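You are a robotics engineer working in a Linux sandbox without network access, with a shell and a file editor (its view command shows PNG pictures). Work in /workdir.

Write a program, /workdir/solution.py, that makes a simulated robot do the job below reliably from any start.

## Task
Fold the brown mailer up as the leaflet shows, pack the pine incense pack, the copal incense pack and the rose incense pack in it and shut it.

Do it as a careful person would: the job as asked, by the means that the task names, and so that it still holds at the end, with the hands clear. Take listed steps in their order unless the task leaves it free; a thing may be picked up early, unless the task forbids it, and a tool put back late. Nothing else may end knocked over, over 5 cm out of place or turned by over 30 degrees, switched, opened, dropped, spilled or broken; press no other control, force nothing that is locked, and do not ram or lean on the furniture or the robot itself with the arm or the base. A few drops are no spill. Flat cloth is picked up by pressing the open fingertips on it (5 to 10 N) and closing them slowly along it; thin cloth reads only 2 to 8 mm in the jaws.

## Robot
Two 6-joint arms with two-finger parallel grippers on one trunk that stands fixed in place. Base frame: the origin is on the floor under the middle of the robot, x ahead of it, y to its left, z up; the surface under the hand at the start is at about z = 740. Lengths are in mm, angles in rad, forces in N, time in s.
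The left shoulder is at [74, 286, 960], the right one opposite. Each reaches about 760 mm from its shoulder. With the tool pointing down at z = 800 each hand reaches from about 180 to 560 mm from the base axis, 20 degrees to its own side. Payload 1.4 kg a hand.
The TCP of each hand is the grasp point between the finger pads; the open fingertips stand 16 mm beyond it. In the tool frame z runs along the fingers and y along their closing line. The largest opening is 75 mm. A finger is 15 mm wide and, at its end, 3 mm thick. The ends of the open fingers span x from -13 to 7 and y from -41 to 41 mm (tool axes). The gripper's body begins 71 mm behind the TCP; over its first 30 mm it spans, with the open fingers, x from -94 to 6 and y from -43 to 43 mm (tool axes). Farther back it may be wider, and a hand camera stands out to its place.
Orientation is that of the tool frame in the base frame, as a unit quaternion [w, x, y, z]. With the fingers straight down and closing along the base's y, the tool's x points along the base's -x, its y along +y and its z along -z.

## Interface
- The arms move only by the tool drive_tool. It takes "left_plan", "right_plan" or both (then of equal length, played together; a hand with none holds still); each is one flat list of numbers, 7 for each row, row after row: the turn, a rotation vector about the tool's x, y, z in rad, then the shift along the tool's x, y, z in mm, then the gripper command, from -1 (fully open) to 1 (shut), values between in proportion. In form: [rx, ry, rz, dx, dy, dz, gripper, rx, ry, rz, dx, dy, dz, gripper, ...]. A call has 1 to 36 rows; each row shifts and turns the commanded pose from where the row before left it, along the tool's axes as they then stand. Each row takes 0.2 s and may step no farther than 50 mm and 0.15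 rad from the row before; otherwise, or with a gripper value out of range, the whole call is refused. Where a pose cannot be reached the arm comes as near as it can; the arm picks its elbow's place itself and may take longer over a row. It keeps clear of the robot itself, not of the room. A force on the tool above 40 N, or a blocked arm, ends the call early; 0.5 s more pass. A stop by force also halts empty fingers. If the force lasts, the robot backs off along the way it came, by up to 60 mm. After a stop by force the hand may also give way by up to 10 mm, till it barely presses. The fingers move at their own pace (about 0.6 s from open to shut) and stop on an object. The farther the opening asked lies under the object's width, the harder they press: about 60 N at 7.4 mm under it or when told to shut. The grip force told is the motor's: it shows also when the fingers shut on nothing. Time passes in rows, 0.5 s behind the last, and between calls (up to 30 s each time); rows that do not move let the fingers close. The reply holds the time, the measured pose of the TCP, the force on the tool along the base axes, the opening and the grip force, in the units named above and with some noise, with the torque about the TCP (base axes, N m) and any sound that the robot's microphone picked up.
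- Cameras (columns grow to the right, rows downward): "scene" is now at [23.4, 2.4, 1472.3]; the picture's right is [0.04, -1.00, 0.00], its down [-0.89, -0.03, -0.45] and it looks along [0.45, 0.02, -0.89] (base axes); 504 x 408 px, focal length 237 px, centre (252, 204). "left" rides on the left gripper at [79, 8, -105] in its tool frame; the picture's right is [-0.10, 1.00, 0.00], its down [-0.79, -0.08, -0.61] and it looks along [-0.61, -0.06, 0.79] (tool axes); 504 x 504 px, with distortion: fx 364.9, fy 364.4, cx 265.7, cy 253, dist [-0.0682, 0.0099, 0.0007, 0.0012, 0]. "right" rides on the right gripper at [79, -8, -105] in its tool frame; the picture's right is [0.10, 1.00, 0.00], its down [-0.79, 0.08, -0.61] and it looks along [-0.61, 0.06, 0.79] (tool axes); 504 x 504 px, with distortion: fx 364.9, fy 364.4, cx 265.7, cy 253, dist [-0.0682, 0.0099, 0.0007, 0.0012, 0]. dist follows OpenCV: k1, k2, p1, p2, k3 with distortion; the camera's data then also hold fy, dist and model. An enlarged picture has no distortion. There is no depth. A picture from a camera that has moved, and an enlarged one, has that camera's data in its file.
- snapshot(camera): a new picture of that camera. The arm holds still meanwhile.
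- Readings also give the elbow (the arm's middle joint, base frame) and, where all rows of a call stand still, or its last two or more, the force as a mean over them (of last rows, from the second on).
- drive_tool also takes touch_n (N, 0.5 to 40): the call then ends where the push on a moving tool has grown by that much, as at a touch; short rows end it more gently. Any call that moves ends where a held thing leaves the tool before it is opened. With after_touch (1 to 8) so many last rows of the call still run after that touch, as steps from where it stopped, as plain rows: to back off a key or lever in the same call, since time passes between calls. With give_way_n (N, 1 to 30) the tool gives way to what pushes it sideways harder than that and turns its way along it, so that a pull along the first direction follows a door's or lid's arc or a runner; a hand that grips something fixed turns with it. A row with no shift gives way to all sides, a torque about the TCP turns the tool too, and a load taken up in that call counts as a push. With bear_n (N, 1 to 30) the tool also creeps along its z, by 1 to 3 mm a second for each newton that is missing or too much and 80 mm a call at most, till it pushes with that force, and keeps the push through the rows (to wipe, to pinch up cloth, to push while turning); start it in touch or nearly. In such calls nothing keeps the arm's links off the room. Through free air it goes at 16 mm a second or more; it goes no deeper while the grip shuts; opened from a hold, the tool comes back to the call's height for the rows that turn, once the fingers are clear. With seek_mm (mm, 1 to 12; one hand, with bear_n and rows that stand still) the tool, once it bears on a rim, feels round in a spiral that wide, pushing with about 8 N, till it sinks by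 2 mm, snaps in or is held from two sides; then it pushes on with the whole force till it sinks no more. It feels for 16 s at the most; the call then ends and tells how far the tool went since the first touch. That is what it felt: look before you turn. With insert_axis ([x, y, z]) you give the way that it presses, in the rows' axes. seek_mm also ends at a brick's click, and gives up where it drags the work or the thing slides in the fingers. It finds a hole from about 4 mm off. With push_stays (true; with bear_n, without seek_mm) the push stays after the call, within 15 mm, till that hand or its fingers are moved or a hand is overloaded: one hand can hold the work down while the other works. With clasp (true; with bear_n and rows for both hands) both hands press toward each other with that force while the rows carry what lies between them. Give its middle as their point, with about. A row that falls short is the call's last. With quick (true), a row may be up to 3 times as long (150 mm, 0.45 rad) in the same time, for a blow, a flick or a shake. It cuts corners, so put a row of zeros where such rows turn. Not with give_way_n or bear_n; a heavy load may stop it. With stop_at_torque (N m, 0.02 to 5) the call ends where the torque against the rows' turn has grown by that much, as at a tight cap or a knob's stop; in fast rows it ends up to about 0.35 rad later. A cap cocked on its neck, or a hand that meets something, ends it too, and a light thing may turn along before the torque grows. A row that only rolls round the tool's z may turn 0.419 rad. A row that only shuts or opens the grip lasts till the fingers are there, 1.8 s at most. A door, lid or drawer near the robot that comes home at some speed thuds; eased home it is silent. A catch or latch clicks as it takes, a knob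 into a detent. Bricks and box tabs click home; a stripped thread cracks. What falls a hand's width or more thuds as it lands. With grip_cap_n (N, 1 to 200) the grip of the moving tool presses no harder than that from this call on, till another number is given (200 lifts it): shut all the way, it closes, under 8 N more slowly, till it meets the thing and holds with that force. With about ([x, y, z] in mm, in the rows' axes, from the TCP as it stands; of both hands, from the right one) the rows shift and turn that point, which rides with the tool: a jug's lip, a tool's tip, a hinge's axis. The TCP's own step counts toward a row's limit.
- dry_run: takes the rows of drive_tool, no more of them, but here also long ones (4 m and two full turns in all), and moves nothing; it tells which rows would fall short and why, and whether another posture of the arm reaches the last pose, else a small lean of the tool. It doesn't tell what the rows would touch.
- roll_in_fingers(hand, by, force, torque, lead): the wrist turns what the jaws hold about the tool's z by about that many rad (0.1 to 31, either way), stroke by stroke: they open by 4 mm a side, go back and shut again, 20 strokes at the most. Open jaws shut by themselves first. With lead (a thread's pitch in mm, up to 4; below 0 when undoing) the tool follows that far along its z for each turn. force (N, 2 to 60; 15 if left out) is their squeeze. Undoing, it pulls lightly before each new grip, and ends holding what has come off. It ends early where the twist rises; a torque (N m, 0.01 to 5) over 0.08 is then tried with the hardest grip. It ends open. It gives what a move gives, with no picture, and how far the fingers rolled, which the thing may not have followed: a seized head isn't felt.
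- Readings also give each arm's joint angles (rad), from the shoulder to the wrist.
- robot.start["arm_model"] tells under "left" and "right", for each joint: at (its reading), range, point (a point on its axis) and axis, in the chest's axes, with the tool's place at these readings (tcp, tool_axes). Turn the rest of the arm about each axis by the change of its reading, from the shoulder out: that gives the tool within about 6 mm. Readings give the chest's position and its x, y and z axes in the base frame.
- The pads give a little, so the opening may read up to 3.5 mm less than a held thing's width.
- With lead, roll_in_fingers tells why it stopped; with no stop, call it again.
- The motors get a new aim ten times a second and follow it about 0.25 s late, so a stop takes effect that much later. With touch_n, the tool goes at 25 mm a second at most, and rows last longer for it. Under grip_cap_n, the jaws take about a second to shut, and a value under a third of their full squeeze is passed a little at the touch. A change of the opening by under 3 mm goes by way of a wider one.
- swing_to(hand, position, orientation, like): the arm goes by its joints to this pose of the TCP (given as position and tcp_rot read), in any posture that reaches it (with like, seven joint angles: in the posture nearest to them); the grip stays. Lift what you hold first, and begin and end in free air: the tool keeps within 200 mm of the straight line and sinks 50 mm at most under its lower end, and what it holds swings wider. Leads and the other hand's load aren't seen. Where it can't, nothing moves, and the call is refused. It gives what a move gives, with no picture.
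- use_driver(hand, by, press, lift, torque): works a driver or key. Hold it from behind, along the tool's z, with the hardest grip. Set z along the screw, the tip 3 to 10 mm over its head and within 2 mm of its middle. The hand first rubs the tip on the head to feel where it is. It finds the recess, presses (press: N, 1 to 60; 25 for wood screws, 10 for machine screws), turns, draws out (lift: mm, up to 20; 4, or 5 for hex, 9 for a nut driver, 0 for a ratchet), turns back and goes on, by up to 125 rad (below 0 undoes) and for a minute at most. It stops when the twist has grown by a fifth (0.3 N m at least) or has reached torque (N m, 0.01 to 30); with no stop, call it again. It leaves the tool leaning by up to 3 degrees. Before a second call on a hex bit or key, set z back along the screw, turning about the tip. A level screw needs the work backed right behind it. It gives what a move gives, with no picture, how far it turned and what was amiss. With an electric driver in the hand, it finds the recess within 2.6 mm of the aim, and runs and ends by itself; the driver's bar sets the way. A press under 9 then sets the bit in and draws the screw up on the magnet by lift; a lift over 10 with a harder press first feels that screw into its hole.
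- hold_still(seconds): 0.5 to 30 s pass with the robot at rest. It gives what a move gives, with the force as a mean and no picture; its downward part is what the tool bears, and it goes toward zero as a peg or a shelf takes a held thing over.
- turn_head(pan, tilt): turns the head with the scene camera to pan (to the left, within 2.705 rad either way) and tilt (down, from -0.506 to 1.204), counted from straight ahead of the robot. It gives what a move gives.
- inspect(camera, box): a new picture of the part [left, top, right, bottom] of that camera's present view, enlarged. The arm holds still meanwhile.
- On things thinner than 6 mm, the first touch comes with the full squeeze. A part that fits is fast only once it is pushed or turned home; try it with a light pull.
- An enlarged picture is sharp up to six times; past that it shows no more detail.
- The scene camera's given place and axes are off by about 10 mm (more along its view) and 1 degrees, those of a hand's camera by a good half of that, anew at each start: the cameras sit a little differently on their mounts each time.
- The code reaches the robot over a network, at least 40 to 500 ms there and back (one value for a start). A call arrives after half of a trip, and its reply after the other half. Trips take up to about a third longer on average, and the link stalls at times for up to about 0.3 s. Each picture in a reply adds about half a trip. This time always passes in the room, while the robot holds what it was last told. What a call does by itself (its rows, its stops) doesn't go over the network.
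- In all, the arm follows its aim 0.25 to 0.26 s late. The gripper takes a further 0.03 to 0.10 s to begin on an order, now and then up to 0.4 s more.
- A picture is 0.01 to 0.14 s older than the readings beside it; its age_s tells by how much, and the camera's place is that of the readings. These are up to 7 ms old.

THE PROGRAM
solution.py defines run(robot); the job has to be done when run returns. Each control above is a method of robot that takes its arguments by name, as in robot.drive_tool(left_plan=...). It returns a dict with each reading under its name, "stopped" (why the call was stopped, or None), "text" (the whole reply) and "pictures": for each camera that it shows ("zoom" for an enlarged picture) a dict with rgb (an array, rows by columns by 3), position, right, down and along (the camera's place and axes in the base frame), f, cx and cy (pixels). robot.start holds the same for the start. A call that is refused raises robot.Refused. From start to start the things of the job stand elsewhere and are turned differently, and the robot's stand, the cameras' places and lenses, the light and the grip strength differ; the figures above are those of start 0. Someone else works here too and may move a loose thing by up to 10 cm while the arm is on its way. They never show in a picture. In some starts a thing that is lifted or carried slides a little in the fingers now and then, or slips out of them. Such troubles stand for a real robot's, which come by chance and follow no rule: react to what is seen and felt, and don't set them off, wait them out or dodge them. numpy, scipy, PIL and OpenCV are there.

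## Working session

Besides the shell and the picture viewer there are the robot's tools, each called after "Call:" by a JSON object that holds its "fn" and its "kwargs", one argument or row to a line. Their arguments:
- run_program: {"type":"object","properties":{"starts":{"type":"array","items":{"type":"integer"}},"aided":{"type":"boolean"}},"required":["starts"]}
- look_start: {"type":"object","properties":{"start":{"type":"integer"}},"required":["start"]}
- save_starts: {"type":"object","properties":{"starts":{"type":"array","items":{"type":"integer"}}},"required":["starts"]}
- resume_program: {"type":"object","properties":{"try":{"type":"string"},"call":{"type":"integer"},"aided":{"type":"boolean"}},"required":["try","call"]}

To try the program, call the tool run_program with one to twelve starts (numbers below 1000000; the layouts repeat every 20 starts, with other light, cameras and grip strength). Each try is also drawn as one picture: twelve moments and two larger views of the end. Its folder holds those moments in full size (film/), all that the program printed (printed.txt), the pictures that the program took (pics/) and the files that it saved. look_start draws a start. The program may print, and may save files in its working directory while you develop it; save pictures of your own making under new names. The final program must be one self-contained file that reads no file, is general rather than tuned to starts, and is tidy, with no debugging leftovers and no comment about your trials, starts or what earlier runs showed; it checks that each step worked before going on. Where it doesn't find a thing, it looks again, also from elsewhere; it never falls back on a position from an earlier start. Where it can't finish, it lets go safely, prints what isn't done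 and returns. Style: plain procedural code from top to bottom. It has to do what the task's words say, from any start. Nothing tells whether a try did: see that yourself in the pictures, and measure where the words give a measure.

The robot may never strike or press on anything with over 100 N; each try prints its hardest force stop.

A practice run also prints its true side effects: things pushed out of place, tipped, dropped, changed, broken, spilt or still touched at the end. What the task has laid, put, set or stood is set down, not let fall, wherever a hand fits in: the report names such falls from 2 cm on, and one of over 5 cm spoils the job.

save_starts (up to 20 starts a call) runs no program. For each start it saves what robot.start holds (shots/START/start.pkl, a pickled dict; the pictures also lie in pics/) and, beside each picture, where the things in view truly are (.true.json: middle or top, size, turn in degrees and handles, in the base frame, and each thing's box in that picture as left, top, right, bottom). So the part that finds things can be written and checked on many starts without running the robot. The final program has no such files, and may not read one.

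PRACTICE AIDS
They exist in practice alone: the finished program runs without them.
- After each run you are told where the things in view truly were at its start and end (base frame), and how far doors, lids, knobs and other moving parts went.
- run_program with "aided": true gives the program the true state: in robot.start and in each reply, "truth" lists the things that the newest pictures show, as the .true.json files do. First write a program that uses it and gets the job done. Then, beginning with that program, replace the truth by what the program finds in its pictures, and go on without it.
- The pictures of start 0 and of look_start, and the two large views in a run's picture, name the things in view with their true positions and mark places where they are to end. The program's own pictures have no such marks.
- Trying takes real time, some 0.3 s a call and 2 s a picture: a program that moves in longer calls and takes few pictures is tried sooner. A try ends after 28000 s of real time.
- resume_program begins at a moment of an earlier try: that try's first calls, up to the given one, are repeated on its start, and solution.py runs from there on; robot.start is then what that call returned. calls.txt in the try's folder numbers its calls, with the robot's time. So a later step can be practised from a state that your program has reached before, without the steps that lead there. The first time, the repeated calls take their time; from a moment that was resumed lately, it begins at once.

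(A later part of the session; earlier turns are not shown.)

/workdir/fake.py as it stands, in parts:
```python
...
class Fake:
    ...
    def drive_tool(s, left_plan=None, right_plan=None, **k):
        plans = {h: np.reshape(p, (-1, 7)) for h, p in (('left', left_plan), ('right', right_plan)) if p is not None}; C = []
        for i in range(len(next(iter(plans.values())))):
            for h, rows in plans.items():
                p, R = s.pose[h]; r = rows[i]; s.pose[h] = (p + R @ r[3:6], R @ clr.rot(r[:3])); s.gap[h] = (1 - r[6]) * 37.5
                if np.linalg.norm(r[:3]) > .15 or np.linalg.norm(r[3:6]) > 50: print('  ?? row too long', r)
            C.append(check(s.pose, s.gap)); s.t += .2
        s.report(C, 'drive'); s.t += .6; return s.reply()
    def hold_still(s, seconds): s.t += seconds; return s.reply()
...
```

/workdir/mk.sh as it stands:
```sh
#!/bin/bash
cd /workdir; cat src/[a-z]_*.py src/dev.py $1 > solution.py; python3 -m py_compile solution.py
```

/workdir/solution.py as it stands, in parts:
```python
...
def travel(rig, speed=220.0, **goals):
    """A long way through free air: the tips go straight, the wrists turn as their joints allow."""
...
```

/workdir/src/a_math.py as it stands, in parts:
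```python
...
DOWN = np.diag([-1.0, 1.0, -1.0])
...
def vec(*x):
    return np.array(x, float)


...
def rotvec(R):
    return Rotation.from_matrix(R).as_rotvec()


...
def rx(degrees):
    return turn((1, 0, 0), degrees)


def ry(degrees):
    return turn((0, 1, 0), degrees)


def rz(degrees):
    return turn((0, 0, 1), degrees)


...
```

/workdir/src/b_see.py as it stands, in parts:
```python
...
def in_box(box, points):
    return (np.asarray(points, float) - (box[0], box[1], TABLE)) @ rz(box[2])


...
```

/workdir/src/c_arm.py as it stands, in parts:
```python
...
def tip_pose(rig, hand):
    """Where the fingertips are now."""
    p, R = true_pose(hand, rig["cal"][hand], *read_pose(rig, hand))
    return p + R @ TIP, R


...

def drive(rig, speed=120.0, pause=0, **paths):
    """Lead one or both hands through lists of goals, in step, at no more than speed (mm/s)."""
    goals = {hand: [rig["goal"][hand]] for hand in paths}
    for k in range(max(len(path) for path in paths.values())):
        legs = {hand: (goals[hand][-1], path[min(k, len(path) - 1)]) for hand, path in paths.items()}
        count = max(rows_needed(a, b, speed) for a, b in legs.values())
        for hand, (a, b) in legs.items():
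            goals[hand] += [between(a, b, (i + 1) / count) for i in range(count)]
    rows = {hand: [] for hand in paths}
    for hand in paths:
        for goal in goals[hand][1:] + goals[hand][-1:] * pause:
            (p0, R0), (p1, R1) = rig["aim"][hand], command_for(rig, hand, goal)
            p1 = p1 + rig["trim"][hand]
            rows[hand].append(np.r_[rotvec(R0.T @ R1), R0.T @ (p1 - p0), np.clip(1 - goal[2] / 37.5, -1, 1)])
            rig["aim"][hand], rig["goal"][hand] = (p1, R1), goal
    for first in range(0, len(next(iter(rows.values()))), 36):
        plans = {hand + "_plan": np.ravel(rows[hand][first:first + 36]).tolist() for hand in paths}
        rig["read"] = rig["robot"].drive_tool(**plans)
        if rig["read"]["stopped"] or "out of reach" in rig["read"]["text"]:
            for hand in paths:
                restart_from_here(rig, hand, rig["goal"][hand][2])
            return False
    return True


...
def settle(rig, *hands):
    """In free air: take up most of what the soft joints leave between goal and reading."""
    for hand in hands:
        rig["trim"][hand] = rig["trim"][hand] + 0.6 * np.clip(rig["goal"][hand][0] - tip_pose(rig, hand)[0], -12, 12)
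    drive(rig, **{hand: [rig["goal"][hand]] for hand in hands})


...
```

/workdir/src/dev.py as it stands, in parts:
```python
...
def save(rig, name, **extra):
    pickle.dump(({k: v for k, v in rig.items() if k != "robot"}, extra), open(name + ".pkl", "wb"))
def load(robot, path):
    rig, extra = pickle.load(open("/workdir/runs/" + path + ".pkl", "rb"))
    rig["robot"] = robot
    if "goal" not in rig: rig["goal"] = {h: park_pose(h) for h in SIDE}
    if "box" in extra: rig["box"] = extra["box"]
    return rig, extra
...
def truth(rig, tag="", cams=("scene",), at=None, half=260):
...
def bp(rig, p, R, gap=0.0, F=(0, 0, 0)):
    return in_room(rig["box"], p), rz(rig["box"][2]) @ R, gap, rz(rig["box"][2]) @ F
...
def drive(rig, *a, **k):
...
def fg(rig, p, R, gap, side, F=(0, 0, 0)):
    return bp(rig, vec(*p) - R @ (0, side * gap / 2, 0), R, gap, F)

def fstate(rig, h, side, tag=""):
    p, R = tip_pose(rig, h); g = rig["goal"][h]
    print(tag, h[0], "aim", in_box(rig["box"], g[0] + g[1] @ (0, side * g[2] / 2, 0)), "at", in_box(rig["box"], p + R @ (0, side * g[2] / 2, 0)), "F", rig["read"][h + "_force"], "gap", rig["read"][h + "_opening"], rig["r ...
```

Call:
{"fn": "resume_program", "kwargs": {
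  "try": "007_start3",
  "call": 188,
  "aided": true
}}

```text
start 3: the program ran to its end; ended at 190 s after 21 calls; force stops 0; side effects: order mailer is still touched; order mailer right inner is still touched; picture: runs/020_start3/film.png
truly, at the start (base frame, mm): brown mailer middle [362.0, -10.0, 741.0], turned -93.0 degrees; pine incense pack middle [450.0, 313.0, 748.0], turned -72.0 degrees; brown mailer inside top [366.0, -10.0, 743.0], turned -93.0 degrees; copal incense pack middle [530.0, -226.0, 748.0], turned -79.0 degrees; rose incense pack middle [392.0, -311.0, 748.0], turned -89.0 degrees; brown mailer right inner wall middle [352.0, -236.0, 741.0], turned to -0.0 degrees (shut 90.0, open 0.0); brown mailer right wall top middle [353.0, -198.0, 741.0], turned to -0.0 degrees (shut 90.0, open 0.0); brown mailer right outer wall middle [355.0, -159.0, 741.0], turned to -0.0 degrees (shut 90.0, open 0.0); brown mailer right back ear middle [437.0, -145.0, 741.0], turned to 0.0 degrees (shut 90.0, open 0.0); brown mailer right front ear middle [275.0, -137.0, 741.0], turned to -0.0 degrees (shut 90.0, open 0.0); brown mailer right lid wing middle [519.0, -145.0, 741.0], turned to 0.0 degrees (shut 90.0, open 0.0); mould wall middle [377.0, -455.0, 763.0], turned -90.0 degrees; blue t-shirt middle [489.0, 640.0, 742.0], its own corners (two of the hem, then the upper outer ends) [[229.0, 822.0, 742.0], [229.0, 458.0, 743.0], [616.0, 365.0, 743.0], [616.0, 915.0, 743.0]], the middle of its top edge [713.0, 640.0, 742.0], 100% lying open; mould wall middle [346.0, -455.0, 763.0], turned -90.0 degrees; mould wall middle [408.0, -455.0, 763.0], turned -90.0 degrees; mould wall middle [315.0, -455.0, 763.0], turned -90.0 degrees
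truly, at the end (base frame, mm): brown mailer middle [362.0, -10.0, 741.0], turned -93.0 degrees; pine incense pack middle [450.0, 313.0, 748.0], turned -72.0 degrees; brown mailer inside top [366.0, -10.0, 743.0], turned -93.0 degrees; copal incense pack middle [530.0, -226.0, 748.0], turned -79.0 degrees; rose incense pack middle [392.0, -311.0, 748.0], turned -89.0 degrees; brown mailer right inner wall middle [352.0, -235.0, 752.0], turned to 5.1 degrees (shut 90.0, open 0.0); brown mailer right wall top middle [353.0, -198.0, 744.0], turned to 5.3 degrees (shut 90.0, open 0.0); brown mailer left outer wall middle [369.0, 139.0, 741.0], turned to 0.0 degrees (shut 90.0, open 0.0); brown mailer left front ear middle [286.0, 124.0, 742.0], turned to 0.0 degrees (shut 90.0, open 0.0); brown mailer front wall middle [279.0, -6.0, 741.0], turned to 0.0 degrees (shut 90.0, open 0.0); brown mailer right outer wall middle [355.0, -159.0, 743.0], turned to 2.0 degrees (shut 90.0, open 0.0); brown mailer left back ear middle [449.0, 117.0, 741.0], turned to 0.0 degrees (shut 90.0, open 0.0); brown mailer back wall middle [445.0, -14.0, 741.0], turned to 0.0 degrees (shut 90.0, open 0.0); brown mailer left wall top middle [370.0, 178.0, 742.0], turned to -0.0 degrees (shut 90.0, open 0.0); brown mailer right front ear middle [274.0, -137.0, 742.0], turned to 0.0 degrees (shut 90.0, open 0.0); brown mailer right back ear middle [437.0, -144.0, 742.0], turned to -0.0 degrees (shut 90.0, open 0.0)
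truly, parts that move: brown mailer right inner wall turns from 90 (shut) to 0 (open) degrees: -0 at the start, -0 to 5.1 on the way, 5.1 at the end; brown mailer right wall top turns from 90 (shut) to 0 (open) degrees: -0 at the start, -0 to 5.3 on the way, 5.3 at the end; brown mailer right outer wall turns from 90 (shut) to 0 (open) degrees: -0 at the start, -0 to 2 on the way, 2 at the end; brown mailer right back ear turns from 90 (shut) to 0 (open) degrees: 0 at the start, 0 to 0 on the way, -0 at the end; brown mailer right front ear turns from 90 (shut) to 0 (open) degrees: -0 at the start, -0 to -0 on the way, 0 at the end; brown mailer right lid wing turns from 90 (shut) to 0 (open) degrees: 0 at the start, 0 to 0 on the way, 0 at the end; brown mailer left inner wall turns from 90 (shut) to 0 (open) degrees: -0 at the start, -0 to -0 on the way, -0 at the end; brown mailer left wall top turns from 90 (shut) to 0 (open) degrees: -0 at the start, -0 to -0 on the way, -0 at the end
 left aim [-15.  70.   3.] at [-13.2  70.3   1.9] F [-1.6, 3.4, 20.8] gap 50.2  
 r aim [ -15. -265.    1.] at [ -14.9 -265.8    2.2] F [0.4, 0.6, 4.0] gap 40.2  land |  | ([362.0, -10.0, 741.0], -93.0, 0)
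 r aim [ -15. -260.    1.] at [ -15.2 -261.2    2.3] F [-1.1, -5.8, 4.7] gap 40.8  push |  | ([362.0, -10.0, 741.0], -93.0, 0)
 r aim [ -15. -260.    1.] at [ -15.4 -261.1    2.4] F [-1.9, -6.4, 2.0] gap 40.8  up |  | ([362.0, -10.0, 741.0], -93.0, 0)
 r aim [ -15. -260.    2.] at [ -15.3 -261.     2.5] F [-1.8, -6.7, 0.0] gap 40.8  up |  | ([362.0, -10.0, 741.0], -93.0, 0)
 r aim [ -15.  -259.9    4. ] at [ -15.1 -261.     3.5] F [-1.1, -7.5, -0.3] gap 41.0  up |  | ([362.0, -10.0, 741.0], -93.0, 0)
 r aim [ -15.  -259.8    7. ] at [ -15.4 -260.8    4.2] F [-0.4, -6.5, -1.3] gap 41.0  up | Ro=0.7 | ([362.0, -10.0, 741.0], -93.0, 0)
 r aim [ -15.  -259.6   11. ] at [ -15.5 -260.8    8.5] F [0.6, -6.0, -0.8] gap 40.8  up | Ro=2.0 | ([362.0, -10.0, 741.0], -93.0, 0)
 r aim [ -15.  -259.1   16. ] at [ -15.2 -260.9   13.1] F [-0.5, -5.5, -1.0] gap 40.8  up | Ri=1.9 Ro=2.0 Rt=2.1 | ([362.0, -10.0, 741.0], -93.0, 0)
 r aim [ -15. -258.   24.] at [ -15.2 -259.4   21.4] F [0.2, -6.3, -0.8] gap 40.8  up | Ri=5.1 Ro=2.0 Rt=5.3 | ([362.0, -10.0, 741.0], -93.0, 0)
```

```bash
cd /workdir && tail -2 runs/020_start3/calls.txt | cut -c1-100; cat > e.py <<'E'
def run(robot):
    rig, ex = load(robot, "020_start3/s")
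    B = lambda *a, **k: bp(rig, *a, **k)
    f = lambda v, z, t=45, F=(0, 0, 0), g=0.: fg(rig, (-15, v, z), rx(t) @ DOWN, g, -1, F)
    def S(t): fstate(rig, "right", -1); truth(rig, t, cams=("scene", "right"), at=(0, -130, 40), half=200)
    drive(rig, speed=60, right=[f(-280, 30, 8, g=40.)]); S("off")
    drive(rig, speed=100, right=[f(-275, 50, 35), f(-268, 9, 35)]); S("low")
    drive(rig, speed=60, right=[f(-250, 9, 35), f(-235, 45, 50)]); S("push")
    drive(rig, speed=60, right=[f(-255, 35, 50)]); S("off")
    drive(rig, speed=60, right=[f(-190, 45, 55), f(-165, 50, 55)]); S("push")
    drive(rig, speed=60, right=[f(-235, 40, 55)]); S("off")
    drive(rig, speed=60, right=[f(-160, 45, 55), f(-115, 60, 55)]); S("push")
    drive(rig, speed=60, right=[f(-200, 40, 55)]); S("off")
    robot.hold_still(seconds=10); S("wait")
    drive(rig, speed=60, right=[f(-115, 60, 55), f(-80, 50, 50)]); S("push")
    drive(rig, speed=60, right=[f(-115, 62, 55), f(-180, 50, 55)]); S("off")
    save(rig, "s")
E
./mk.sh e.py; python3 fake.py
```

```text
208 189.6 s drive_tool
209 189.7 s snapshot
fake ok, 31 s, 10 calls
```

Call:
{"fn": "resume_program", "kwargs": {
  "try": "020_start3",
  "call": 209,
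  "aided": true
}}

```text
start 3: the program ran to its end; ended at 225 s after 33 calls; force stops 0; side effects: order mailer is still touched; picture: runs/021_start3/film.png
truly, at the start (base frame, mm): brown mailer middle [362.0, -10.0, 741.0], turned -93.0 degrees; pine incense pack middle [450.0, 313.0, 748.0], turned -72.0 degrees; brown mailer inside top [366.0, -10.0, 743.0], turned -93.0 degrees; copal incense pack middle [530.0, -226.0, 748.0], turned -79.0 degrees; rose incense pack middle [392.0, -311.0, 748.0], turned -89.0 degrees; brown mailer right inner wall middle [352.0, -236.0, 741.0], turned to -0.0 degrees (shut 90.0, open 0.0); brown mailer right wall top middle [353.0, -198.0, 741.0], turned to -0.0 degrees (shut 90.0, open 0.0); brown mailer right outer wall middle [355.0, -159.0, 741.0], turned to -0.0 degrees (shut 90.0, open 0.0); brown mailer right back ear middle [437.0, -145.0, 741.0], turned to 0.0 degrees (shut 90.0, open 0.0); brown mailer right front ear middle [275.0, -137.0, 741.0], turned to -0.0 degrees (shut 90.0, open 0.0); brown mailer right lid wing middle [519.0, -145.0, 741.0], turned to 0.0 degrees (shut 90.0, open 0.0); mould wall middle [377.0, -455.0, 763.0], turned -90.0 degrees; blue t-shirt middle [489.0, 640.0, 742.0], its own corners (two of the hem, then the upper outer ends) [[229.0, 822.0, 742.0], [229.0, 458.0, 743.0], [616.0, 365.0, 743.0], [616.0, 915.0, 743.0]], the middle of its top edge [713.0, 640.0, 742.0], 100% lying open; mould wall middle [346.0, -455.0, 763.0], turned -90.0 degrees; mould wall middle [408.0, -455.0, 763.0], turned -90.0 degrees; mould wall middle [315.0, -455.0, 763.0], turned -90.0 degrees
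truly, at the end (base frame, mm): brown mailer middle [362.0, -10.0, 741.0], turned -93.0 degrees; pine incense pack middle [450.0, 313.0, 748.0], turned -72.0 degrees; brown mailer inside top [366.0, -10.0, 743.0], turned -93.0 degrees; copal incense pack middle [530.0, -226.0, 748.0], turned -79.0 degrees; rose incense pack middle [392.0, -311.0, 748.0], turned -89.0 degrees; brown mailer right wall top middle [353.0, -198.0, 742.0], turned to -0.0 degrees (shut 90.0, open 0.0); brown mailer right inner wall middle [351.0, -236.0, 742.0], turned to 0.1 degrees (shut 90.0, open 0.0); brown mailer right outer wall middle [355.0, -159.0, 742.0], turned to 0.0 degrees (shut 90.0, open 0.0); brown mailer left outer wall middle [369.0, 139.0, 742.0], turned to 0.0 degrees (shut 90.0, open 0.0); brown mailer left front ear middle [286.0, 124.0, 742.0], turned to 0.0 degrees (shut 90.0, open 0.0); brown mailer front wall middle [279.0, -6.0, 741.0], turned to 0.0 degrees (shut 90.0, open 0.0); brown mailer right front ear middle [274.0, -137.0, 742.0], turned to 0.0 degrees (shut 90.0, open 0.0); brown mailer left back ear middle [449.0, 117.0, 741.0], turned to 0.0 degrees (shut 90.0, open 0.0); brown mailer back wall middle [445.0, -14.0, 741.0], turned to 0.0 degrees (shut 90.0, open 0.0); brown mailer left wall top middle [370.0, 178.0, 742.0], turned to -0.0 degrees (shut 90.0, open 0.0); brown mailer right back ear middle [437.0, -144.0, 742.0], turned to -0.0 degrees (shut 90.0, open 0.0)
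truly, parts that move: brown mailer right inner wall turns from 90 (shut) to 0 (open) degrees: -0 at the start, -0 to 5.1 on the way, 0.1 at the end; brown mailer right wall top turns from 90 (shut) to 0 (open) degrees: -0 at the start, -0 to 5.3 on the way, -0 at the end; brown mailer right outer wall turns from 90 (shut) to 0 (open) degrees: -0 at the start, -0 to 2 on the way, 0 at the end; brown mailer right back ear turns from 90 (shut) to 0 (open) degrees: 0 at the start, 0 to 0 on the way, -0 at the end; brown mailer right front ear turns from 90 (shut) to 0 (open) degrees: -0 at the start, -0 to -0 on the way, 0 at the end; brown mailer right lid wing turns from 90 (shut) to 0 (open) degrees: 0 at the start, 0 to 0 on the way, 0 at the end; brown mailer left inner wall turns from 90 (shut) to 0 (open) degrees: -0 at the start, -0 to -0 on the way, -0 at the end; brown mailer left wall top turns from 90 (shut) to 0 (open) degrees: -0 at the start, -0 to -0 on the way, -0 at the end
 r aim [ -15. -280.   30.] at [ -15.  -278.9   27. ] F [3.1, 0.2, 0.2] gap 40.2  off |  | ([362.0, -10.0, 741.0], -93.0, 0)
 r aim [ -15. -268.    9.] at [ -13.4 -269.2    8.5] F [0.0, -0.5, 0.8] gap 0.0  low |  | ([362.0, -10.0, 741.0], -93.0, 0)
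 r aim [ -15. -235.   45.] at [ -16.1 -234.5   43.4] F [-3.5, 3.1, 1.4] gap 0.0  push |  | ([362.0, -10.0, 741.0], -93.0, 0)
 r aim [ -15. -255.   35.] at [ -15.6 -252.3   34.7] F [2.3, -0.5, -0.5] gap 0.0  off |  | ([362.0, -10.0, 741.0], -93.0, 0)
 r aim [ -15. -165.   50.] at [ -15.2 -165.8   47.7] F [-1.7, 0.6, 1.3] gap 0.0  push |  | ([362.0, -10.0, 741.0], -93.0, 0)
 r aim [ -15. -235.   40.] at [ -15.1 -232.1   40.9] F [-2.6, 2.4, 1.3] gap 0.0  off |  | ([362.0, -10.0, 741.0], -93.0, 0)
 r aim [ -15. -115.   60.] at [ -14.8 -114.5   58.4] F [0.7, -1.2, -0.6] gap 0.0  push |  | ([362.0, -10.0, 741.0], -93.0, 0)
 r aim [ -15. -200.   40.] at [ -16.  -197.3   40. ] F [0.6, -0.5, -0.9] gap 0.0  off |  | ([362.0, -10.0, 741.0], -93.0, 0)
 r aim [ -15. -200.   40.] at [ -16.  -197.3   40. ] F [0.6, -0.5, -0.9] gap 0.0  wait |  | ([362.0, -10.0, 741.0], -93.0, 0)
 r aim [-15. -80.  50.] at [-16.5 -80.1  47.9] F [-1.2, 0.6, -2.2] gap 0.0  push |  | ([362.0, -10.0, 741.0], -93.0, 0)
 r aim [ -15. -180.   50.] at [ -16.2 -178.2   49.1] F [-2.1, 1.0, -0.4] gap 0.0  off |  | ([362.0, -10.0, 741.0], -93.0, 0)
```

```bash
cd /workdir && cat > e.py <<'E'
def run(robot):
    rig, ex = load(robot, "020_start3/s")
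    B = lambda *a, **k: bp(rig, *a, **k)
    f = lambda v, z, t=45, F=(0, 0, 0), g=75.: fg(rig, (-15, v, z), rx(t) @ DOWN, g, -1, F)
    def S(t): fstate(rig, "right", -1); truth(rig, t, cams=("scene", "right"), at=(0, -130, 40), half=200)
    drive(rig, speed=60, right=[f(-256, 32, 30, (0, 3, 1), 60.), f(-248, 38, 50, (0, 1, 1))]); S("tilt")
    drive(rig, speed=60, right=[f(-215, 45, 55)]); S("push")
    drive(rig, speed=60, right=[f(-165, 45, 55)]); S("push")
    drive(rig, speed=60, right=[f(-140, 50, 55)]); S("push")
    save(rig, "s")
E
./mk.sh e.py; python3 fake.py
```

```text
fake ok, 7 s, 4 calls
```

Call:
{"fn": "resume_program", "kwargs": {
  "try": "020_start3",
  "call": 209,
  "aided": true
}}

```text
start 3: the program ran to its end; ended at 198 s after 12 calls; force stops 0; side effects: order mailer is still touched; picture: runs/022_start3/film.png
truly, at the start (base frame, mm): brown mailer middle [362.0, -10.0, 741.0], turned -93.0 degrees; pine incense pack middle [450.0, 313.0, 748.0], turned -72.0 degrees; brown mailer inside top [366.0, -10.0, 743.0], turned -93.0 degrees; copal incense pack middle [530.0, -226.0, 748.0], turned -79.0 degrees; rose incense pack middle [392.0, -311.0, 748.0], turned -89.0 degrees; brown mailer right inner wall middle [352.0, -236.0, 741.0], turned to -0.0 degrees (shut 90.0, open 0.0); brown mailer right wall top middle [353.0, -198.0, 741.0], turned to -0.0 degrees (shut 90.0, open 0.0); brown mailer right outer wall middle [355.0, -159.0, 741.0], turned to -0.0 degrees (shut 90.0, open 0.0); brown mailer right back ear middle [437.0, -145.0, 741.0], turned to 0.0 degrees (shut 90.0, open 0.0); brown mailer right front ear middle [275.0, -137.0, 741.0], turned to -0.0 degrees (shut 90.0, open 0.0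); brown mailer right lid wing middle [519.0, -145.0, 741.0], turned to 0.0 degrees (shut 90.0, open 0.0); mould wall middle [377.0, -455.0, 763.0], turned -90.0 degrees; blue t-shirt middle [489.0, 640.0, 742.0], its own corners (two of the hem, then the upper outer ends) [[229.0, 822.0, 742.0], [229.0, 458.0, 743.0], [616.0, 365.0, 743.0], [616.0, 915.0, 743.0]], the middle of its top edge [713.0, 640.0, 742.0], 100% lying open; mould wall middle [346.0, -455.0, 763.0], turned -90.0 degrees; mould wall middle [408.0, -455.0, 763.0], turned -90.0 degrees; mould wall middle [315.0, -455.0, 763.0], turned -90.0 degrees
truly, at the end (base frame, mm): brown mailer middle [362.0, -10.0, 741.0], turned -93.0 degrees; pine incense pack middle [450.0, 313.0, 748.0], turned -72.0 degrees; brown mailer inside top [366.0, -10.0, 743.0], turned -93.0 degrees; copal incense pack middle [530.0, -226.0, 748.0], turned -79.0 degrees; rose incense pack middle [392.0, -311.0, 748.0], turned -89.0 degrees; brown mailer left outer wall middle [369.0, 139.0, 741.0], turned to 0.0 degrees (shut 90.0, open 0.0); brown mailer right outer wall middle [355.0, -159.0, 741.0], turned to 0.0 degrees (shut 90.0, open 0.0); brown mailer left front ear middle [286.0, 124.0, 742.0], turned to 0.0 degrees (shut 90.0, open 0.0); brown mailer front wall middle [279.0, -6.0, 741.0], turned to 0.0 degrees (shut 90.0, open 0.0); brown mailer right wall top middle [353.0, -198.0, 742.0], turned to 0.4 degrees (shut 90.0, open 0.0); brown mailer right front ear middle [274.0, -137.0, 742.0], turned to 0.0 degrees (shut 90.0, open 0.0); brown mailer left back ear middle [449.0, 117.0, 741.0], turned to 0.0 degrees (shut 90.0, open 0.0); brown mailer back wall middle [445.0, -14.0, 741.0], turned to 0.0 degrees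 (shut 90.0, open 0.0); brown mailer left wall top middle [370.0, 178.0, 742.0], turned to -0.0 degrees (shut 90.0, open 0.0); brown mailer right inner wall middle [351.0, -236.0, 742.0], turned to 0.5 degrees (shut 90.0, open 0.0); brown mailer right back ear middle [437.0, -144.0, 742.0], turned to -0.0 degrees (shut 90.0, open 0.0)
truly, parts that move: brown mailer right inner wall turns from 90 (shut) to 0 (open) degrees: -0 at the start, -0 to 5.1 on the way, 0.5 at the end; brown mailer right wall top turns from 90 (shut) to 0 (open) degrees: -0 at the start, -0 to 5.3 on the way, 0.4 at the end; brown mailer right outer wall turns from 90 (shut) to 0 (open) degrees: -0 at the start, -0 to 2 on the way, 0 at the end; brown mailer right back ear turns from 90 (shut) to 0 (open) degrees: 0 at the start, 0 to 0 on the way, -0 at the end; brown mailer right front ear turns from 90 (shut) to 0 (open) degrees: -0 at the start, -0 to -0 on the way, 0 at the end; brown mailer right lid wing turns from 90 (shut) to 0 (open) degrees: 0 at the start, 0 to 0 on the way, 0 at the end; brown mailer left outer wall turns from 90 (shut) to 0 (open) degrees: 0 at the start, 0 to 0 on the way, 0 at the end; brown mailer left front ear turns from 90 (shut) to 0 (open) degrees: 0 at the start, 0 to 0 on the way, 0 at the end
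 r aim [ -15. -248.   38.] at [ -16.2 -242.1   40.2] F [-1.9, 1.7, 0.2] gap 74.8  tilt |  | ([362.0, -10.0, 741.0], -93.0, 0)
 r aim [ -15. -215.   45.] at [ -15.  -215.7   42.8] F [2.1, -1.3, -1.6] gap 74.8  push |  | ([362.0, -10.0, 741.0], -93.0, 0)
 r aim [ -15. -165.   45.] at [ -16.  -165.9   42.2] F [1.5, -1.3, -0.8] gap 74.8  push |  | ([362.0, -10.0, 741.0], -93.0, 0)
 r aim [ -15. -140.   50.] at [ -15.6 -138.3   48.5] F [3.1, -1.6, -0.9] gap 74.8  push |  | ([362.0, -10.0, 741.0], -93.0, 0)
```

```bash
cd /workdir
cat > e.py <<'E'
def run(robot):
    rig, ex = load(robot, "020_start3/s")
    B = lambda *a, **k: bp(rig, *a, **k)
    f = lambda v, z, t=45, F=(0, 0, 0), g=40.: fg(rig, (-15, v, z), rx(t) @ DOWN, g, -1, F)
    def S(t): fstate(rig, "right", -1); truth(rig, t, cams=("right",), at=(0, -130, 40), half=200)
    for v, z, t in ((-255, 30, 4), (-249, 40, 0), (-240, 52, -5), (-228, 63, -5), (-210, 76, -5), (-190, 88, -5)):
        drive(rig, speed=50, right=[f(v, z, t, (0, 5, -1))]); S("lift")
    drive(rig, speed=60, right=[f(-200, 130, 0), f(-280, 130, 0)]); truth(rig, "off", at=(0, -130, 40), half=200)
    save(rig, "s")
E
./mk.sh e.py; python3 fake.py
```

```text
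fake ok, 10 s, 7 calls
```

Call:
{"fn": "resume_program", "kwargs": {
  "try": "020_start3",
  "call": 209,
  "aided": true
}}

```text
start 3: the program ran to its end; ended at 201 s after 14 calls; force stops 0; side effects: order mailer is still touched; picture: runs/023_start3/film.png
truly, at the start (base frame, mm): brown mailer middle [362.0, -10.0, 741.0], turned -93.0 degrees; pine incense pack middle [450.0, 313.0, 748.0], turned -72.0 degrees; brown mailer inside top [366.0, -10.0, 743.0], turned -93.0 degrees; copal incense pack middle [530.0, -226.0, 748.0], turned -79.0 degrees; rose incense pack middle [392.0, -311.0, 748.0], turned -89.0 degrees; brown mailer right inner wall middle [352.0, -236.0, 741.0], turned to -0.0 degrees (shut 90.0, open 0.0); brown mailer right wall top middle [353.0, -198.0, 741.0], turned to -0.0 degrees (shut 90.0, open 0.0); brown mailer right outer wall middle [355.0, -159.0, 741.0], turned to -0.0 degrees (shut 90.0, open 0.0); brown mailer right back ear middle [437.0, -145.0, 741.0], turned to 0.0 degrees (shut 90.0, open 0.0); brown mailer right front ear middle [275.0, -137.0, 741.0], turned to -0.0 degrees (shut 90.0, open 0.0); brown mailer right lid wing middle [519.0, -145.0, 741.0], turned to 0.0 degrees (shut 90.0, open 0.0); mould wall middle [377.0, -455.0, 763.0], turned -90.0 degrees; blue t-shirt middle [489.0, 640.0, 742.0], its own corners (two of the hem, then the upper outer ends) [[229.0, 822.0, 742.0], [229.0, 458.0, 743.0], [616.0, 365.0, 743.0], [616.0, 915.0, 743.0]], the middle of its top edge [713.0, 640.0, 742.0], 100% lying open; mould wall middle [346.0, -455.0, 763.0], turned -90.0 degrees; mould wall middle [408.0, -455.0, 763.0], turned -90.0 degrees; mould wall middle [315.0, -455.0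, 763.0], turned -90.0 degrees
truly, at the end (base frame, mm): brown mailer middle [362.0, -10.0, 741.0], turned -93.0 degrees; brown mailer inside top [366.0, -10.0, 743.0], turned -93.0 degrees; copal incense pack middle [530.0, -226.0, 748.0], turned -79.0 degrees; rose incense pack middle [392.0, -311.0, 748.0], turned -89.0 degrees; brown mailer left outer wall middle [369.0, 139.0, 741.0], turned to 0.0 degrees (shut 90.0, open 0.0); brown mailer left front ear middle [286.0, 124.0, 742.0], turned to 0.0 degrees (shut 90.0, open 0.0); brown mailer front wall middle [279.0, -6.0, 741.0], turned to 0.0 degrees (shut 90.0, open 0.0); brown mailer left back ear middle [449.0, 117.0, 741.0], turned to 0.0 degrees (shut 90.0, open 0.0); brown mailer back wall middle [445.0, -14.0, 741.0], turned to 0.0 degrees (shut 90.0, open 0.0); brown mailer left wall top middle [370.0, 178.0, 742.0], turned to -0.0 degrees (shut 90.0, open 0.0); brown mailer right inner wall middle [351.0, -236.0, 742.0], turned to -0.1 degrees (shut 90.0, open 0.0); brown mailer right wall top middle [353.0, -198.0, 742.0], turned to -0.2 degrees (shut 90.0, open 0.0); brown mailer left inner wall middle [372.0, 215.0, 742.0], turned to -0.0 degrees (shut 90.0, open 0.0); brown mailer right outer wall middle [355.0, -159.0, 742.0], turned to 0.1 degrees (shut 90.0, open 0.0); brown mailer left lid wing middle [531.0, 110.0, 741.0], turned to 0.0 degrees (shut 90.0, open 0.0); brown mailer lid middle [526.0, -18.0, 742.0], turned to -0.0 degrees (shut 90.0, open 0.0)
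truly, parts that move: brown mailer right inner wall turns from 90 (shut) to 0 (open) degrees: -0 at the start, -0.1 to 7 on the way, -0.1 at the end; brown mailer right wall top turns from 90 (shut) to 0 (open) degrees: -0 at the start, -0.2 to 7.1 on the way, -0.2 at the end; brown mailer right outer wall turns from 90 (shut) to 0 (open) degrees: -0 at the start, -0 to 2 on the way, 0.1 at the end; brown mailer right back ear turns from 90 (shut) to 0 (open) degrees: 0 at the start, 0 to 0 on the way, -0 at the end; brown mailer right front ear turns from 90 (shut) to 0 (open) degrees: -0 at the start, -0 to -0 on the way, 0 at the end; brown mailer right lid wing turns from 90 (shut) to 0 (open) degrees: 0 at the start, 0 to 0 on the way, 0 at the end; brown mailer left outer wall turns from 90 (shut) to 0 (open) degrees: 0 at the start, 0 to 0 on the way, 0 at the end; brown mailer left front ear turns from 90 (shut) to 0 (open) degrees: 0 at the start, 0 to 0 on the way, 0 at the end
 r aim [ -15. -255.   30.] at [ -15.1 -258.1   25.7] F [-0.7, -6.2, 0.4] gap 40.8  lift | Ri=7.0 Ro=1.9 Rt=7.1 | ([362.0, -10.0, 741.0], -93.0, 0)
 r aim [ -15. -249.   40.] at [ -14.8 -230.1   35.2] F [-3.8, -1.1, -0.9] gap 40.2  lift |  | ([362.0, -10.0, 741.0], -93.0, 0)
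 r aim [ -15. -240.   52.] at [ -11.1 -219.6   48.3] F [-1.6, -1.1, -0.7] gap 40.2  lift |  | ([362.0, -10.0, 741.0], -93.0, 0)
 r aim [ -15. -228.   63.] at [ -13.2 -207.2   56.2] F [0.1, -0.7, -1.0] gap 40.2  lift |  | ([362.0, -10.0, 741.0], -93.0, 0)
 r aim [ -15. -210.   76.] at [ -13.2 -188.9   70.3] F [-0.4, 0.2, -1.0] gap 40.2  lift |  | ([362.0, -10.0, 741.0], -93.0, 0)
 r aim [ -15. -190.   88.] at [ -10.7 -167.7   83.6] F [-2.9, -1.5, -0.4] gap 40.2  lift |  | ([362.0, -10.0, 741.0], -93.0, 0)
off |  | ([362.0, -10.0, 741.0], -93.0, 0)
```

```bash
cd /workdir && cat > e.py <<'E'
def run(robot):
    rig, ex = load(robot, "007_start3/cal")
    B = lambda *a, **k: bp(rig, *a, **k)
    RL = rz(-10) @ ry(8) @ DOWN
    def f(v, z, F=(0, 0, 0), t=3, roll=0, yaw=12, g=50.):
        R = rx(t) @ ry(-roll) @ rz(yaw) @ DOWN
        return B(vec(-20, v, z) - R @ (-6, -g / 2, 0), R, g, F)
    travel(rig, left=B((-15, 70, 60), RL, 50.), right=f(-268, 70, t=6))
    drive(rig, left=[B((-15, 70, 12), RL, 50.)], right=[f(-266, 12, t=6)]); settle(rig, "left", "right")
    drive(rig, speed=60, left=[B((-15, 70, 3), RL, 50.), B((-15, 70, 3), RL, 50., (0, 0, -22))], right=[f(-265, 1, (0, 0, -2), t=6)])
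    def S(t): fstate(rig, "right", -1); truth(rig, t, cams=("right",))
    drive(rig, speed=40, right=[f(-260, 1, (0, 7, -3), t=6)]); S("push")
    drive(rig, speed=40, right=[f(-260, 13, (0, 7, 1), t=6)]); S("up")
    drive(rig, speed=80, right=[f(-260, 14, (0, 6, 0), 6, 30)]); S("roll")
    drive(rig, speed=80, right=[f(-260, 16, (0, 6, 0), 20, 30, 0)]); S("lean")
    drive(rig, speed=80, right=[f(-258, 24, (0, 4, 0), 40, 20, 0)]); S("lean")
    drive(rig, speed=80, right=[f(-240, 30, (0, 0, 0), 55, 0, 0, 75.)]); S("in")
    drive(rig, speed=80, right=[f(-210, 35, (0, 0, 0), 55, 0, 0, 75.)]); S("in")
    save(rig, "s")
E
./mk.sh e.py; python3 fake.py
```

```text
fake ok, 17 s, 11 calls
```

Call:
{"fn": "resume_program", "kwargs": {
  "try": "007_start3",
  "call": 188,
  "aided": true
}}

```text
start 3: the program ran to its end; ended at 192 s after 18 calls; force stops 0; side effects: order mailer is still touched; picture: runs/024_start3/film.png
truly, at the start (base frame, mm): brown mailer middle [362.0, -10.0, 741.0], turned -93.0 degrees; pine incense pack middle [450.0, 313.0, 748.0], turned -72.0 degrees; brown mailer inside top [366.0, -10.0, 743.0], turned -93.0 degrees; copal incense pack middle [530.0, -226.0, 748.0], turned -79.0 degrees; rose incense pack middle [392.0, -311.0, 748.0], turned -89.0 degrees; brown mailer right inner wall middle [352.0, -236.0, 741.0], turned to -0.0 degrees (shut 90.0, open 0.0); brown mailer right wall top middle [353.0, -198.0, 741.0], turned to -0.0 degrees (shut 90.0, open 0.0); brown mailer right outer wall middle [355.0, -159.0, 741.0], turned to -0.0 degrees (shut 90.0, open 0.0); brown mailer right back ear middle [437.0, -145.0, 741.0], turned to 0.0 degrees (shut 90.0, open 0.0); brown mailer right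 front ear middle [275.0, -137.0, 741.0], turned to -0.0 degrees (shut 90.0, open 0.0); brown mailer right lid wing middle [519.0, -145.0, 741.0], turned to 0.0 degrees (shut 90.0, open 0.0); mould wall middle [377.0, -455.0, 763.0], turned -90.0 degrees; blue t-shirt middle [489.0, 640.0, 742.0], its own corners (two of the hem, then the upper outer ends) [[229.0, 822.0, 742.0], [229.0, 458.0, 743.0], [616.0, 365.0, 743.0], [616.0, 915.0, 743.0]], the middle of its top edge [713.0, 640.0, 742.0], 100% lying open; mould wall middle [346.0, -455.0, 763.0], turned -90.0 degrees; mould wall middle [408.0, -455.0, 763.0], turned -90.0 degrees; mould wall middle [315.0, -455.0, 763.0], turned -90.0 degrees
truly, at the end (base frame, mm): brown mailer middle [362.0, -10.0, 741.0], turned -93.0 degrees; pine incense pack middle [450.0, 313.0, 748.0], turned -72.0 degrees; brown mailer inside top [366.0, -10.0, 743.0], turned -93.0 degrees; copal incense pack middle [530.0, -226.0, 748.0], turned -79.0 degrees; rose incense pack middle [392.0, -311.0, 748.0], turned -89.0 degrees; brown mailer right wall top middle [353.0, -198.0, 742.0], turned to -0.1 degrees (shut 90.0, open 0.0); brown mailer right inner wall middle [351.0, -236.0, 742.0], turned to -0.0 degrees (shut 90.0, open 0.0); brown mailer left outer wall middle [369.0, 139.0, 741.0], turned to 0.0 degrees (shut 90.0, open 0.0); brown mailer right outer wall middle [355.0, -159.0, 742.0], turned to 0.1 degrees (shut 90.0, open 0.0); brown mailer left front ear middle [286.0, 124.0, 742.0], turned to 0.0 degrees (shut 90.0, open 0.0); brown mailer front wall middle [279.0, -6.0, 741.0], turned to 0.0 degrees (shut 90.0, open 0.0); brown mailer right front ear middle [274.0, -137.0, 742.0], turned to 0.0 degrees (shut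 90.0, open 0.0); brown mailer left back ear middle [449.0, 117.0, 741.0], turned to 0.0 degrees (shut 90.0, open 0.0); brown mailer back wall middle [445.0, -14.0, 741.0], turned to 0.0 degrees (shut 90.0, open 0.0); brown mailer left wall top middle [370.0, 177.0, 742.0], turned to -0.0 degrees (shut 90.0, open 0.0); brown mailer right back ear middle [437.0, -145.0, 742.0], turned to -0.0 degrees (shut 90.0, open 0.0)
truly, parts that move: brown mailer right inner wall turns from 90 (shut) to 0 (open) degrees: -0 at the start, -0 to 0.9 on the way, -0 at the end; brown mailer right wall top turns from 90 (shut) to 0 (open) degrees: -0 at the start, -0.1 to 1.1 on the way, -0.1 at the end; brown mailer right outer wall turns from 90 (shut) to 0 (open) degrees: -0 at the start, -0 to 2 on the way, 0.1 at the end; brown mailer right back ear turns from 90 (shut) to 0 (open) degrees: 0 at the start, 0 to 0 on the way, -0 at the end; brown mailer right front ear turns from 90 (shut) to 0 (open) degrees: -0 at the start, -0 to -0 on the way, 0 at the end; brown mailer right lid wing turns from 90 (shut) to 0 (open) degrees: 0 at the start, 0 to 0 on the way, 0 at the end; brown mailer left inner wall turns from 90 (shut) to 0 (open) degrees: -0 at the start, -0 to -0 on the way, -0 at the end; brown mailer left wall top turns from 90 (shut) to 0 (open) degrees: -0 at the start, -0 to -0 on the way, -0 at the end
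 r aim [ -25.9 -261.2    0.9] at [ -26.7 -259.3    2.2] F [-1.6, -5.5, 5.0] gap 50.8  push |  | ([362.0, -10.0, 741.0], -93.0, 0)
 r aim [ -25.9 -261.2   12.9] at [ -26.6 -259.2   10.1] F [-1.2, -5.7, -0.4] gap 50.8  up | Ri=0.9 Ro=2.0 Rt=1.1 | ([362.0, -10.0, 741.0], -93.0, 0)
 r aim [ -25.1 -260.9   11. ] at [ -18.4 -240.8   12.1] F [3.1, 0.1, -0.8] gap 50.2  roll |  | ([362.0, -10.0, 741.0], -93.0, 0)
 r aim [ -25.2 -259.    13.2] at [ -28.6 -238.2   15. ] F [-1.6, 1.3, 1.3] gap 50.2  lean |  | ([362.0, -10.0, 741.0], -93.0, 0)
 r aim [ -25.6 -256.7   22.4] at [ -32.9 -243.8   24. ] F [-3.3, 2.9, 1.8] gap 50.2  lean |  | ([362.0, -10.0, 741.0], -93.0, 0)
 r aim [ -26. -240.   30.] at [ -27.3 -239.8   28.4] F [-2.1, 2.3, 1.1] gap 75.1  in |  | ([362.0, -10.0, 741.0], -93.0, 0)
 r aim [ -26. -210.   35.] at [ -26.6 -209.7   31.6] F [2.3, -2.1, -0.8] gap 75.1  in |  | ([362.0, -10.0, 741.0], -93.0, 0)
```

```bash
cd /workdir && cat > e.py <<'E'
def run(robot):
    rig, ex = load(robot, "007_start3/cal")
    def f(u, z, t, side, F=(0, 0, 0), g=75.):
        return fg(rig, (u, -25, z), ry(t) @ rz(90) @ DOWN, g, side, F)
    def S(t, side=1): fstate(rig, "right", side); truth(rig, t, cams=("right",))
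    travel(rig, right=f(-126, 60, -8, 1))
    drive(rig, right=[f(-126, 10, -8, 1)]); settle(rig, "right")
    drive(rig, speed=40, right=[f(-126, 1, -8, 1, (0, 0, -1.5))]); S("land")
    drive(rig, speed=30, right=[f(-116, 1, -8, 1, (1.5, 0, -1.5))]); S("sweep")
    p, R = tip_pose(rig, "right"); u = in_box(rig["box"], p + R @ (0, 37.5, 0))[0] + 75
    drive(rig, speed=40, right=[f(u, 3, -3, -1, (0, 0, -3)), f(u, 3, -3, -1, (0, 0, -22))]); S("press")
    drive(rig, speed=40, right=[f(u - 1.5, 3, -3, -1, (0, 0, -22), 71.)], pause=2); print(rig["read"]["right_grasp_force"]); S("pinch")
    for t in (3, 8, 15, 25, 35, 45):
        drive(rig, speed=80, right=[f(u - 1.5, 3, t, -1, (0, 0, -24), 71.)]); print(rig["read"]["right_grasp_force"], end=""); S("roll", -1)
    drive(rig, speed=80, right=[f(u - 1.5, 3, 45, -1, (0, 0, -3), 75.), f(u + 20, 23, 45, -1, g=75.), f(u + 30, 70, 20, -1, g=75.)]); S("off", -1)
    save(rig, "s")
E
./mk.sh e.py; python3 fake.py
```

```text
0
00000  ?? drive ['run:647'] rreach 2 J4
0  ?? drive ['run:648'] rreach -30 J4
fake ok, 20 s, 14 calls
```

Call:
{"fn": "resume_program", "kwargs": {
  "try": "007_start3",
  "call": 188,
  "aided": true
}}

```text
start 3: the program ran to its end; ended at 193 s after 25 calls; force stops 1, the hardest at 43 N; side effects: order mailer front is still touched; picture: runs/025_start3/film.png
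truly, at the start (base frame, mm): brown mailer middle [362.0, -10.0, 741.0], turned -93.0 degrees; pine incense pack middle [450.0, 313.0, 748.0], turned -72.0 degrees; brown mailer inside top [366.0, -10.0, 743.0], turned -93.0 degrees; copal incense pack middle [530.0, -226.0, 748.0], turned -79.0 degrees; rose incense pack middle [392.0, -311.0, 748.0], turned -89.0 degrees; brown mailer right inner wall middle [352.0, -236.0, 741.0], turned to -0.0 degrees (shut 90.0, open 0.0); brown mailer right wall top middle [353.0, -198.0, 741.0], turned to -0.0 degrees (shut 90.0, open 0.0); brown mailer right outer wall middle [355.0, -159.0, 741.0], turned to -0.0 degrees (shut 90.0, open 0.0); brown mailer right back ear middle [437.0, -145.0, 741.0], turned to 0.0 degrees (shut 90.0, open 0.0); brown mailer right front ear middle [275.0, -137.0, 741.0], turned to -0.0 degrees (shut 90.0, open 0.0); brown mailer right lid wing middle [519.0, -145.0, 741.0], turned to 0.0 degrees (shut 90.0, open 0.0); mould wall middle [377.0, -455.0, 763.0], turned -90.0 degrees; blue t-shirt middle [489.0, 640.0, 742.0], its own corners (two of the hem, then the upper outer ends) [[229.0, 822.0, 742.0], [229.0, 458.0, 743.0], [616.0, 365.0, 743.0], [616.0, 915.0, 743.0]], the middle of its top edge [713.0, 640.0, 742.0], 100% lying open; mould wall middle [346.0, -455.0, 763.0], turned -90.0 degrees; mould wall middle [408.0, -455.0, 763.0], turned -90.0 degrees; mould wall middle [315.0, -455.0, 763.0], turned -90.0 degrees
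truly, at the end (base frame, mm): brown mailer middle [360.0, -10.0, 742.0], turned -93.0 degrees; pine incense pack middle [450.0, 313.0, 748.0], turned -72.0 degrees; brown mailer inside top [364.0, -10.0, 743.0], turned -93.0 degrees; copal incense pack middle [530.0, -226.0, 748.0], turned -79.0 degrees; rose incense pack middle [392.0, -311.0, 748.0], turned -89.0 degrees; brown mailer front wall middle [277.0, -6.0, 742.0], turned to 0.0 degrees (shut 90.0, open 0.0); brown mailer right front ear middle [272.0, -137.0, 742.0], turned to 0.0 degrees (shut 90.0, open 0.0); brown mailer right outer wall middle [353.0, -159.0, 742.0], turned to 0.0 degrees (shut 90.0, open 0.0); brown mailer back wall middle [443.0, -14.0, 742.0], turned to -0.0 degrees (shut 90.0, open 0.0); brown mailer left front ear middle [284.0, 124.0, 742.0], turned to 0.0 degrees (shut 90.0, open 0.0); brown mailer right wall top middle [351.0, -198.0, 742.0], turned to -0.0 degrees (shut 90.0, open 0.0); brown mailer left outer wall middle [367.0, 139.0, 742.0], turned to 0.0 degrees (shut 90.0, open 0.0); brown mailer right inner wall middle [349.0, -236.0, 742.0], turned to -0.0 degrees (shut 90.0, open 0.0); brown mailer left back ear middle [447.0, 117.0, 742.0], turned to 0.0 degrees (shut 90.0, open 0.0); brown mailer left wall top middle [368.0, 178.0, 742.0], turned to -0.0 degrees (shut 90.0, open 0.0); brown mailer lid middle [524.0, -18.0, 742.0], turned to -0.0 degrees (shut 90.0, open 0.0)
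truly, parts that move: brown mailer right inner wall turns from 90 (shut) to 0 (open) degrees: -0 at the start, -0 to -0 on the way, -0 at the end; brown mailer right wall top turns from 90 (shut) to 0 (open) degrees: -0 at the start, -0 to -0 on the way, -0 at the end; brown mailer right outer wall turns from 90 (shut) to 0 (open) degrees: -0 at the start, -0 to 0.1 on the way, 0 at the end; brown mailer right back ear turns from 90 (shut) to 0 (open) degrees: 0 at the start, 0 to 0 on the way, 0 at the end; brown mailer right front ear turns from 90 (shut) to 0 (open) degrees: -0 at the start, -0 to -0 on the way, 0 at the end; brown mailer right lid wing turns from 90 (shut) to 0 (open) degrees: 0 at the start, 0 to 0 on the way, 0 at the end; brown mailer left inner wall turns from 90 (shut) to 0 (open) degrees: -0 at the start, -0 to -0 on the way, -0 at the end; brown mailer left wall top turns from 90 (shut) to 0 (open) degrees: -0 at the start, -0 to -0 on the way, -0 at the end
 r aim [-126.  -25.    1.] at [-127.3  -25.2    1.3] F [-0.9, -0.4, 4.0] gap 74.8  land |  | ([362.0, -10.0, 741.0], -93.0, 0)
 r aim [-116.  -25.    1.] at [-120.2  -26.     1.3] F [-0.8, 1.4, 2.0] gap 75.1  sweep |  | ([362.0, -10.0, 741.0], -93.0, 0)
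 r aim [-120.1  -25.    -0.9] at [-123.7  -25.6   -0.6] F [1.9, -0.7, 22.6] gap 74.8  press |  | ([362.0, -10.0, 741.0], -93.0, 0)
2.2
 r aim [-117.6  -25.    -0.7] at [-122.3  -25.8   -0.6] F [-1.5, -1.3, 22.7] gap 71.0  pinch |  | ([360.0, -10.0, 742.0], -93.0, 0)
0.0 r aim [-46.7 -25.    3. ] at [-49.8 -26.4   1.3] F [-6.1, 0.0, 21.9] gap 70.7  roll | F=2.7 | ([360.0, -10.0, 741.0], -93.0, 0)
0.1 r aim [-46.7 -25.    3. ] at [-48.8 -25.9   1.5] F [-5.5, -0.2, 23.9] gap 70.2  roll |  | ([360.0, -10.0, 741.0], -93.0, 0)
0.1 r aim [-46.7 -25.    3. ] at [-48.2 -25.7   1.4] F [-5.7, -1.5, 22.7] gap 69.9  roll |  | ([360.0, -10.0, 741.0], -93.0, 0)
0.1 r aim [-46.7 -25.    3. ] at [-46.8 -25.2   2. ] F [-1.9, 3.3, 22.9] gap 69.4  roll |  | ([360.0, -10.0, 741.0], -93.0, 0)
0.0 r aim [-46.7 -25.    3. ] at [-46.5 -24.8   1.4] F [-5.0, -1.3, 21.6] gap 69.4  roll |  | ([360.0, -10.0, 741.0], -93.0, 0)
   !! stops so far: 1, the hardest at 43 N
   !! stopped in row 2 (right hand): the force on the tool passed its limit at 43 N (the readings are from after the stop); the commanded pose is now the measured one
0.1 r aim [-59.7 -33.5   5.5] at [-59.7 -33.5   5.5] F [3.7, 3.2, 0.5] gap 66.4 stopped in row 2 (right hand): the force on the tool passed its limit at 43 N (the readings are from after the stop); the commanded pose is now the measured one roll |  | ([359.0, -10.0, 742.0], -93.0, 0)
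   !! right hand out of reach, approached as far as the arm can: row 1 (row 1: joint 4 at its end (1 is at the shoulder); short by 11.0 mm and 0.035 rad)
   !! stops so far: 1, the hardest at 43 N
 r aim [-60.  -33.6   5.9] at [-60.  -33.6   5.9] F [2.0, 1.7, 1.0] gap 73.2  off |  | ([360.0, -10.0, 742.0], -93.0, 0)
```

```bash
cd /workdir && python3 - <<'E'
s=open('src/c_arm.py').read()
s=s.replace('def drive(rig, speed=120.0, pause=0, **paths):','def drive(rig, speed=120.0, pause=0, cap=None, **paths):')
s=s.replace('''        rig["read"] = rig["robot"].drive_tool(**plans)''','''        rig["read"] = rig["robot"].drive_tool(**plans, **({"grip_cap_n": cap} if cap else {}))''')
s=s.replace('''            rows[hand].append(np.r_[rotvec(R0.T @ R1), R0.T @ (p1 - p0), np.clip(1 - goal[2] / 37.5, -1, 1)])''','''            grip = 1.0 if hand in rig.get("shut", ()) else np.clip(1 - goal[2] / 37.5, -1, 1)
            rows[hand].append(np.r_[rotvec(R0.T @ R1), R0.T @ (p1 - p0), grip])''')
open('src/c_arm.py','w').write(s)
E
cat > e.py <<'E'
def run(robot):
    rig, ex = load(robot, "007_start3/cal")
    def f(u, z, t, side, F=(0, 0, 0), g=75.):
        return fg(rig, (u, -25, z), ry(t) @ rz(90) @ DOWN, g, side, F)
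    def S(t, side=1): print(rig["read"]["right_grasp_force"], end=""); fstate(rig, "right", side); truth(rig, t, cams=("right",))
    travel(rig, right=f(-122, 60, -2.5, 1))
    drive(rig, right=[f(-122, 8, -2.5, 1)]); settle(rig, "right"); S("above")
    drive(rig, speed=40, right=[f(-122, 0, -2.5, 1), f(-122, 0, -2.5, 1, (0, 0, -24))]); S("press")
    rig["shut"] = ["right"]
    drive(rig, speed=40, cap=9, right=[rig["goal"]["right"]], pause=5); S("pinch")
    u = -49
    for t in (3, 8, 15, 25, 33):
        drive(rig, speed=80, right=[f(u, 3, t, -1, (0, 0, -24), 71.)]); S("roll", -1)
    rig["shut"] = []
    drive(rig, speed=80, right=[f(u, 3, 33, -1, (0, 0, -3), 71.), f(u + 3, 8, 33, -1, g=75.), f(u + 10, 80, 0, -1, g=75.)]); S("off", -1)
    save(rig, "s")
E
./mk.sh e.py; python3 fake.py
```

```text
000000000fake ok, 17 s, 11 calls
```

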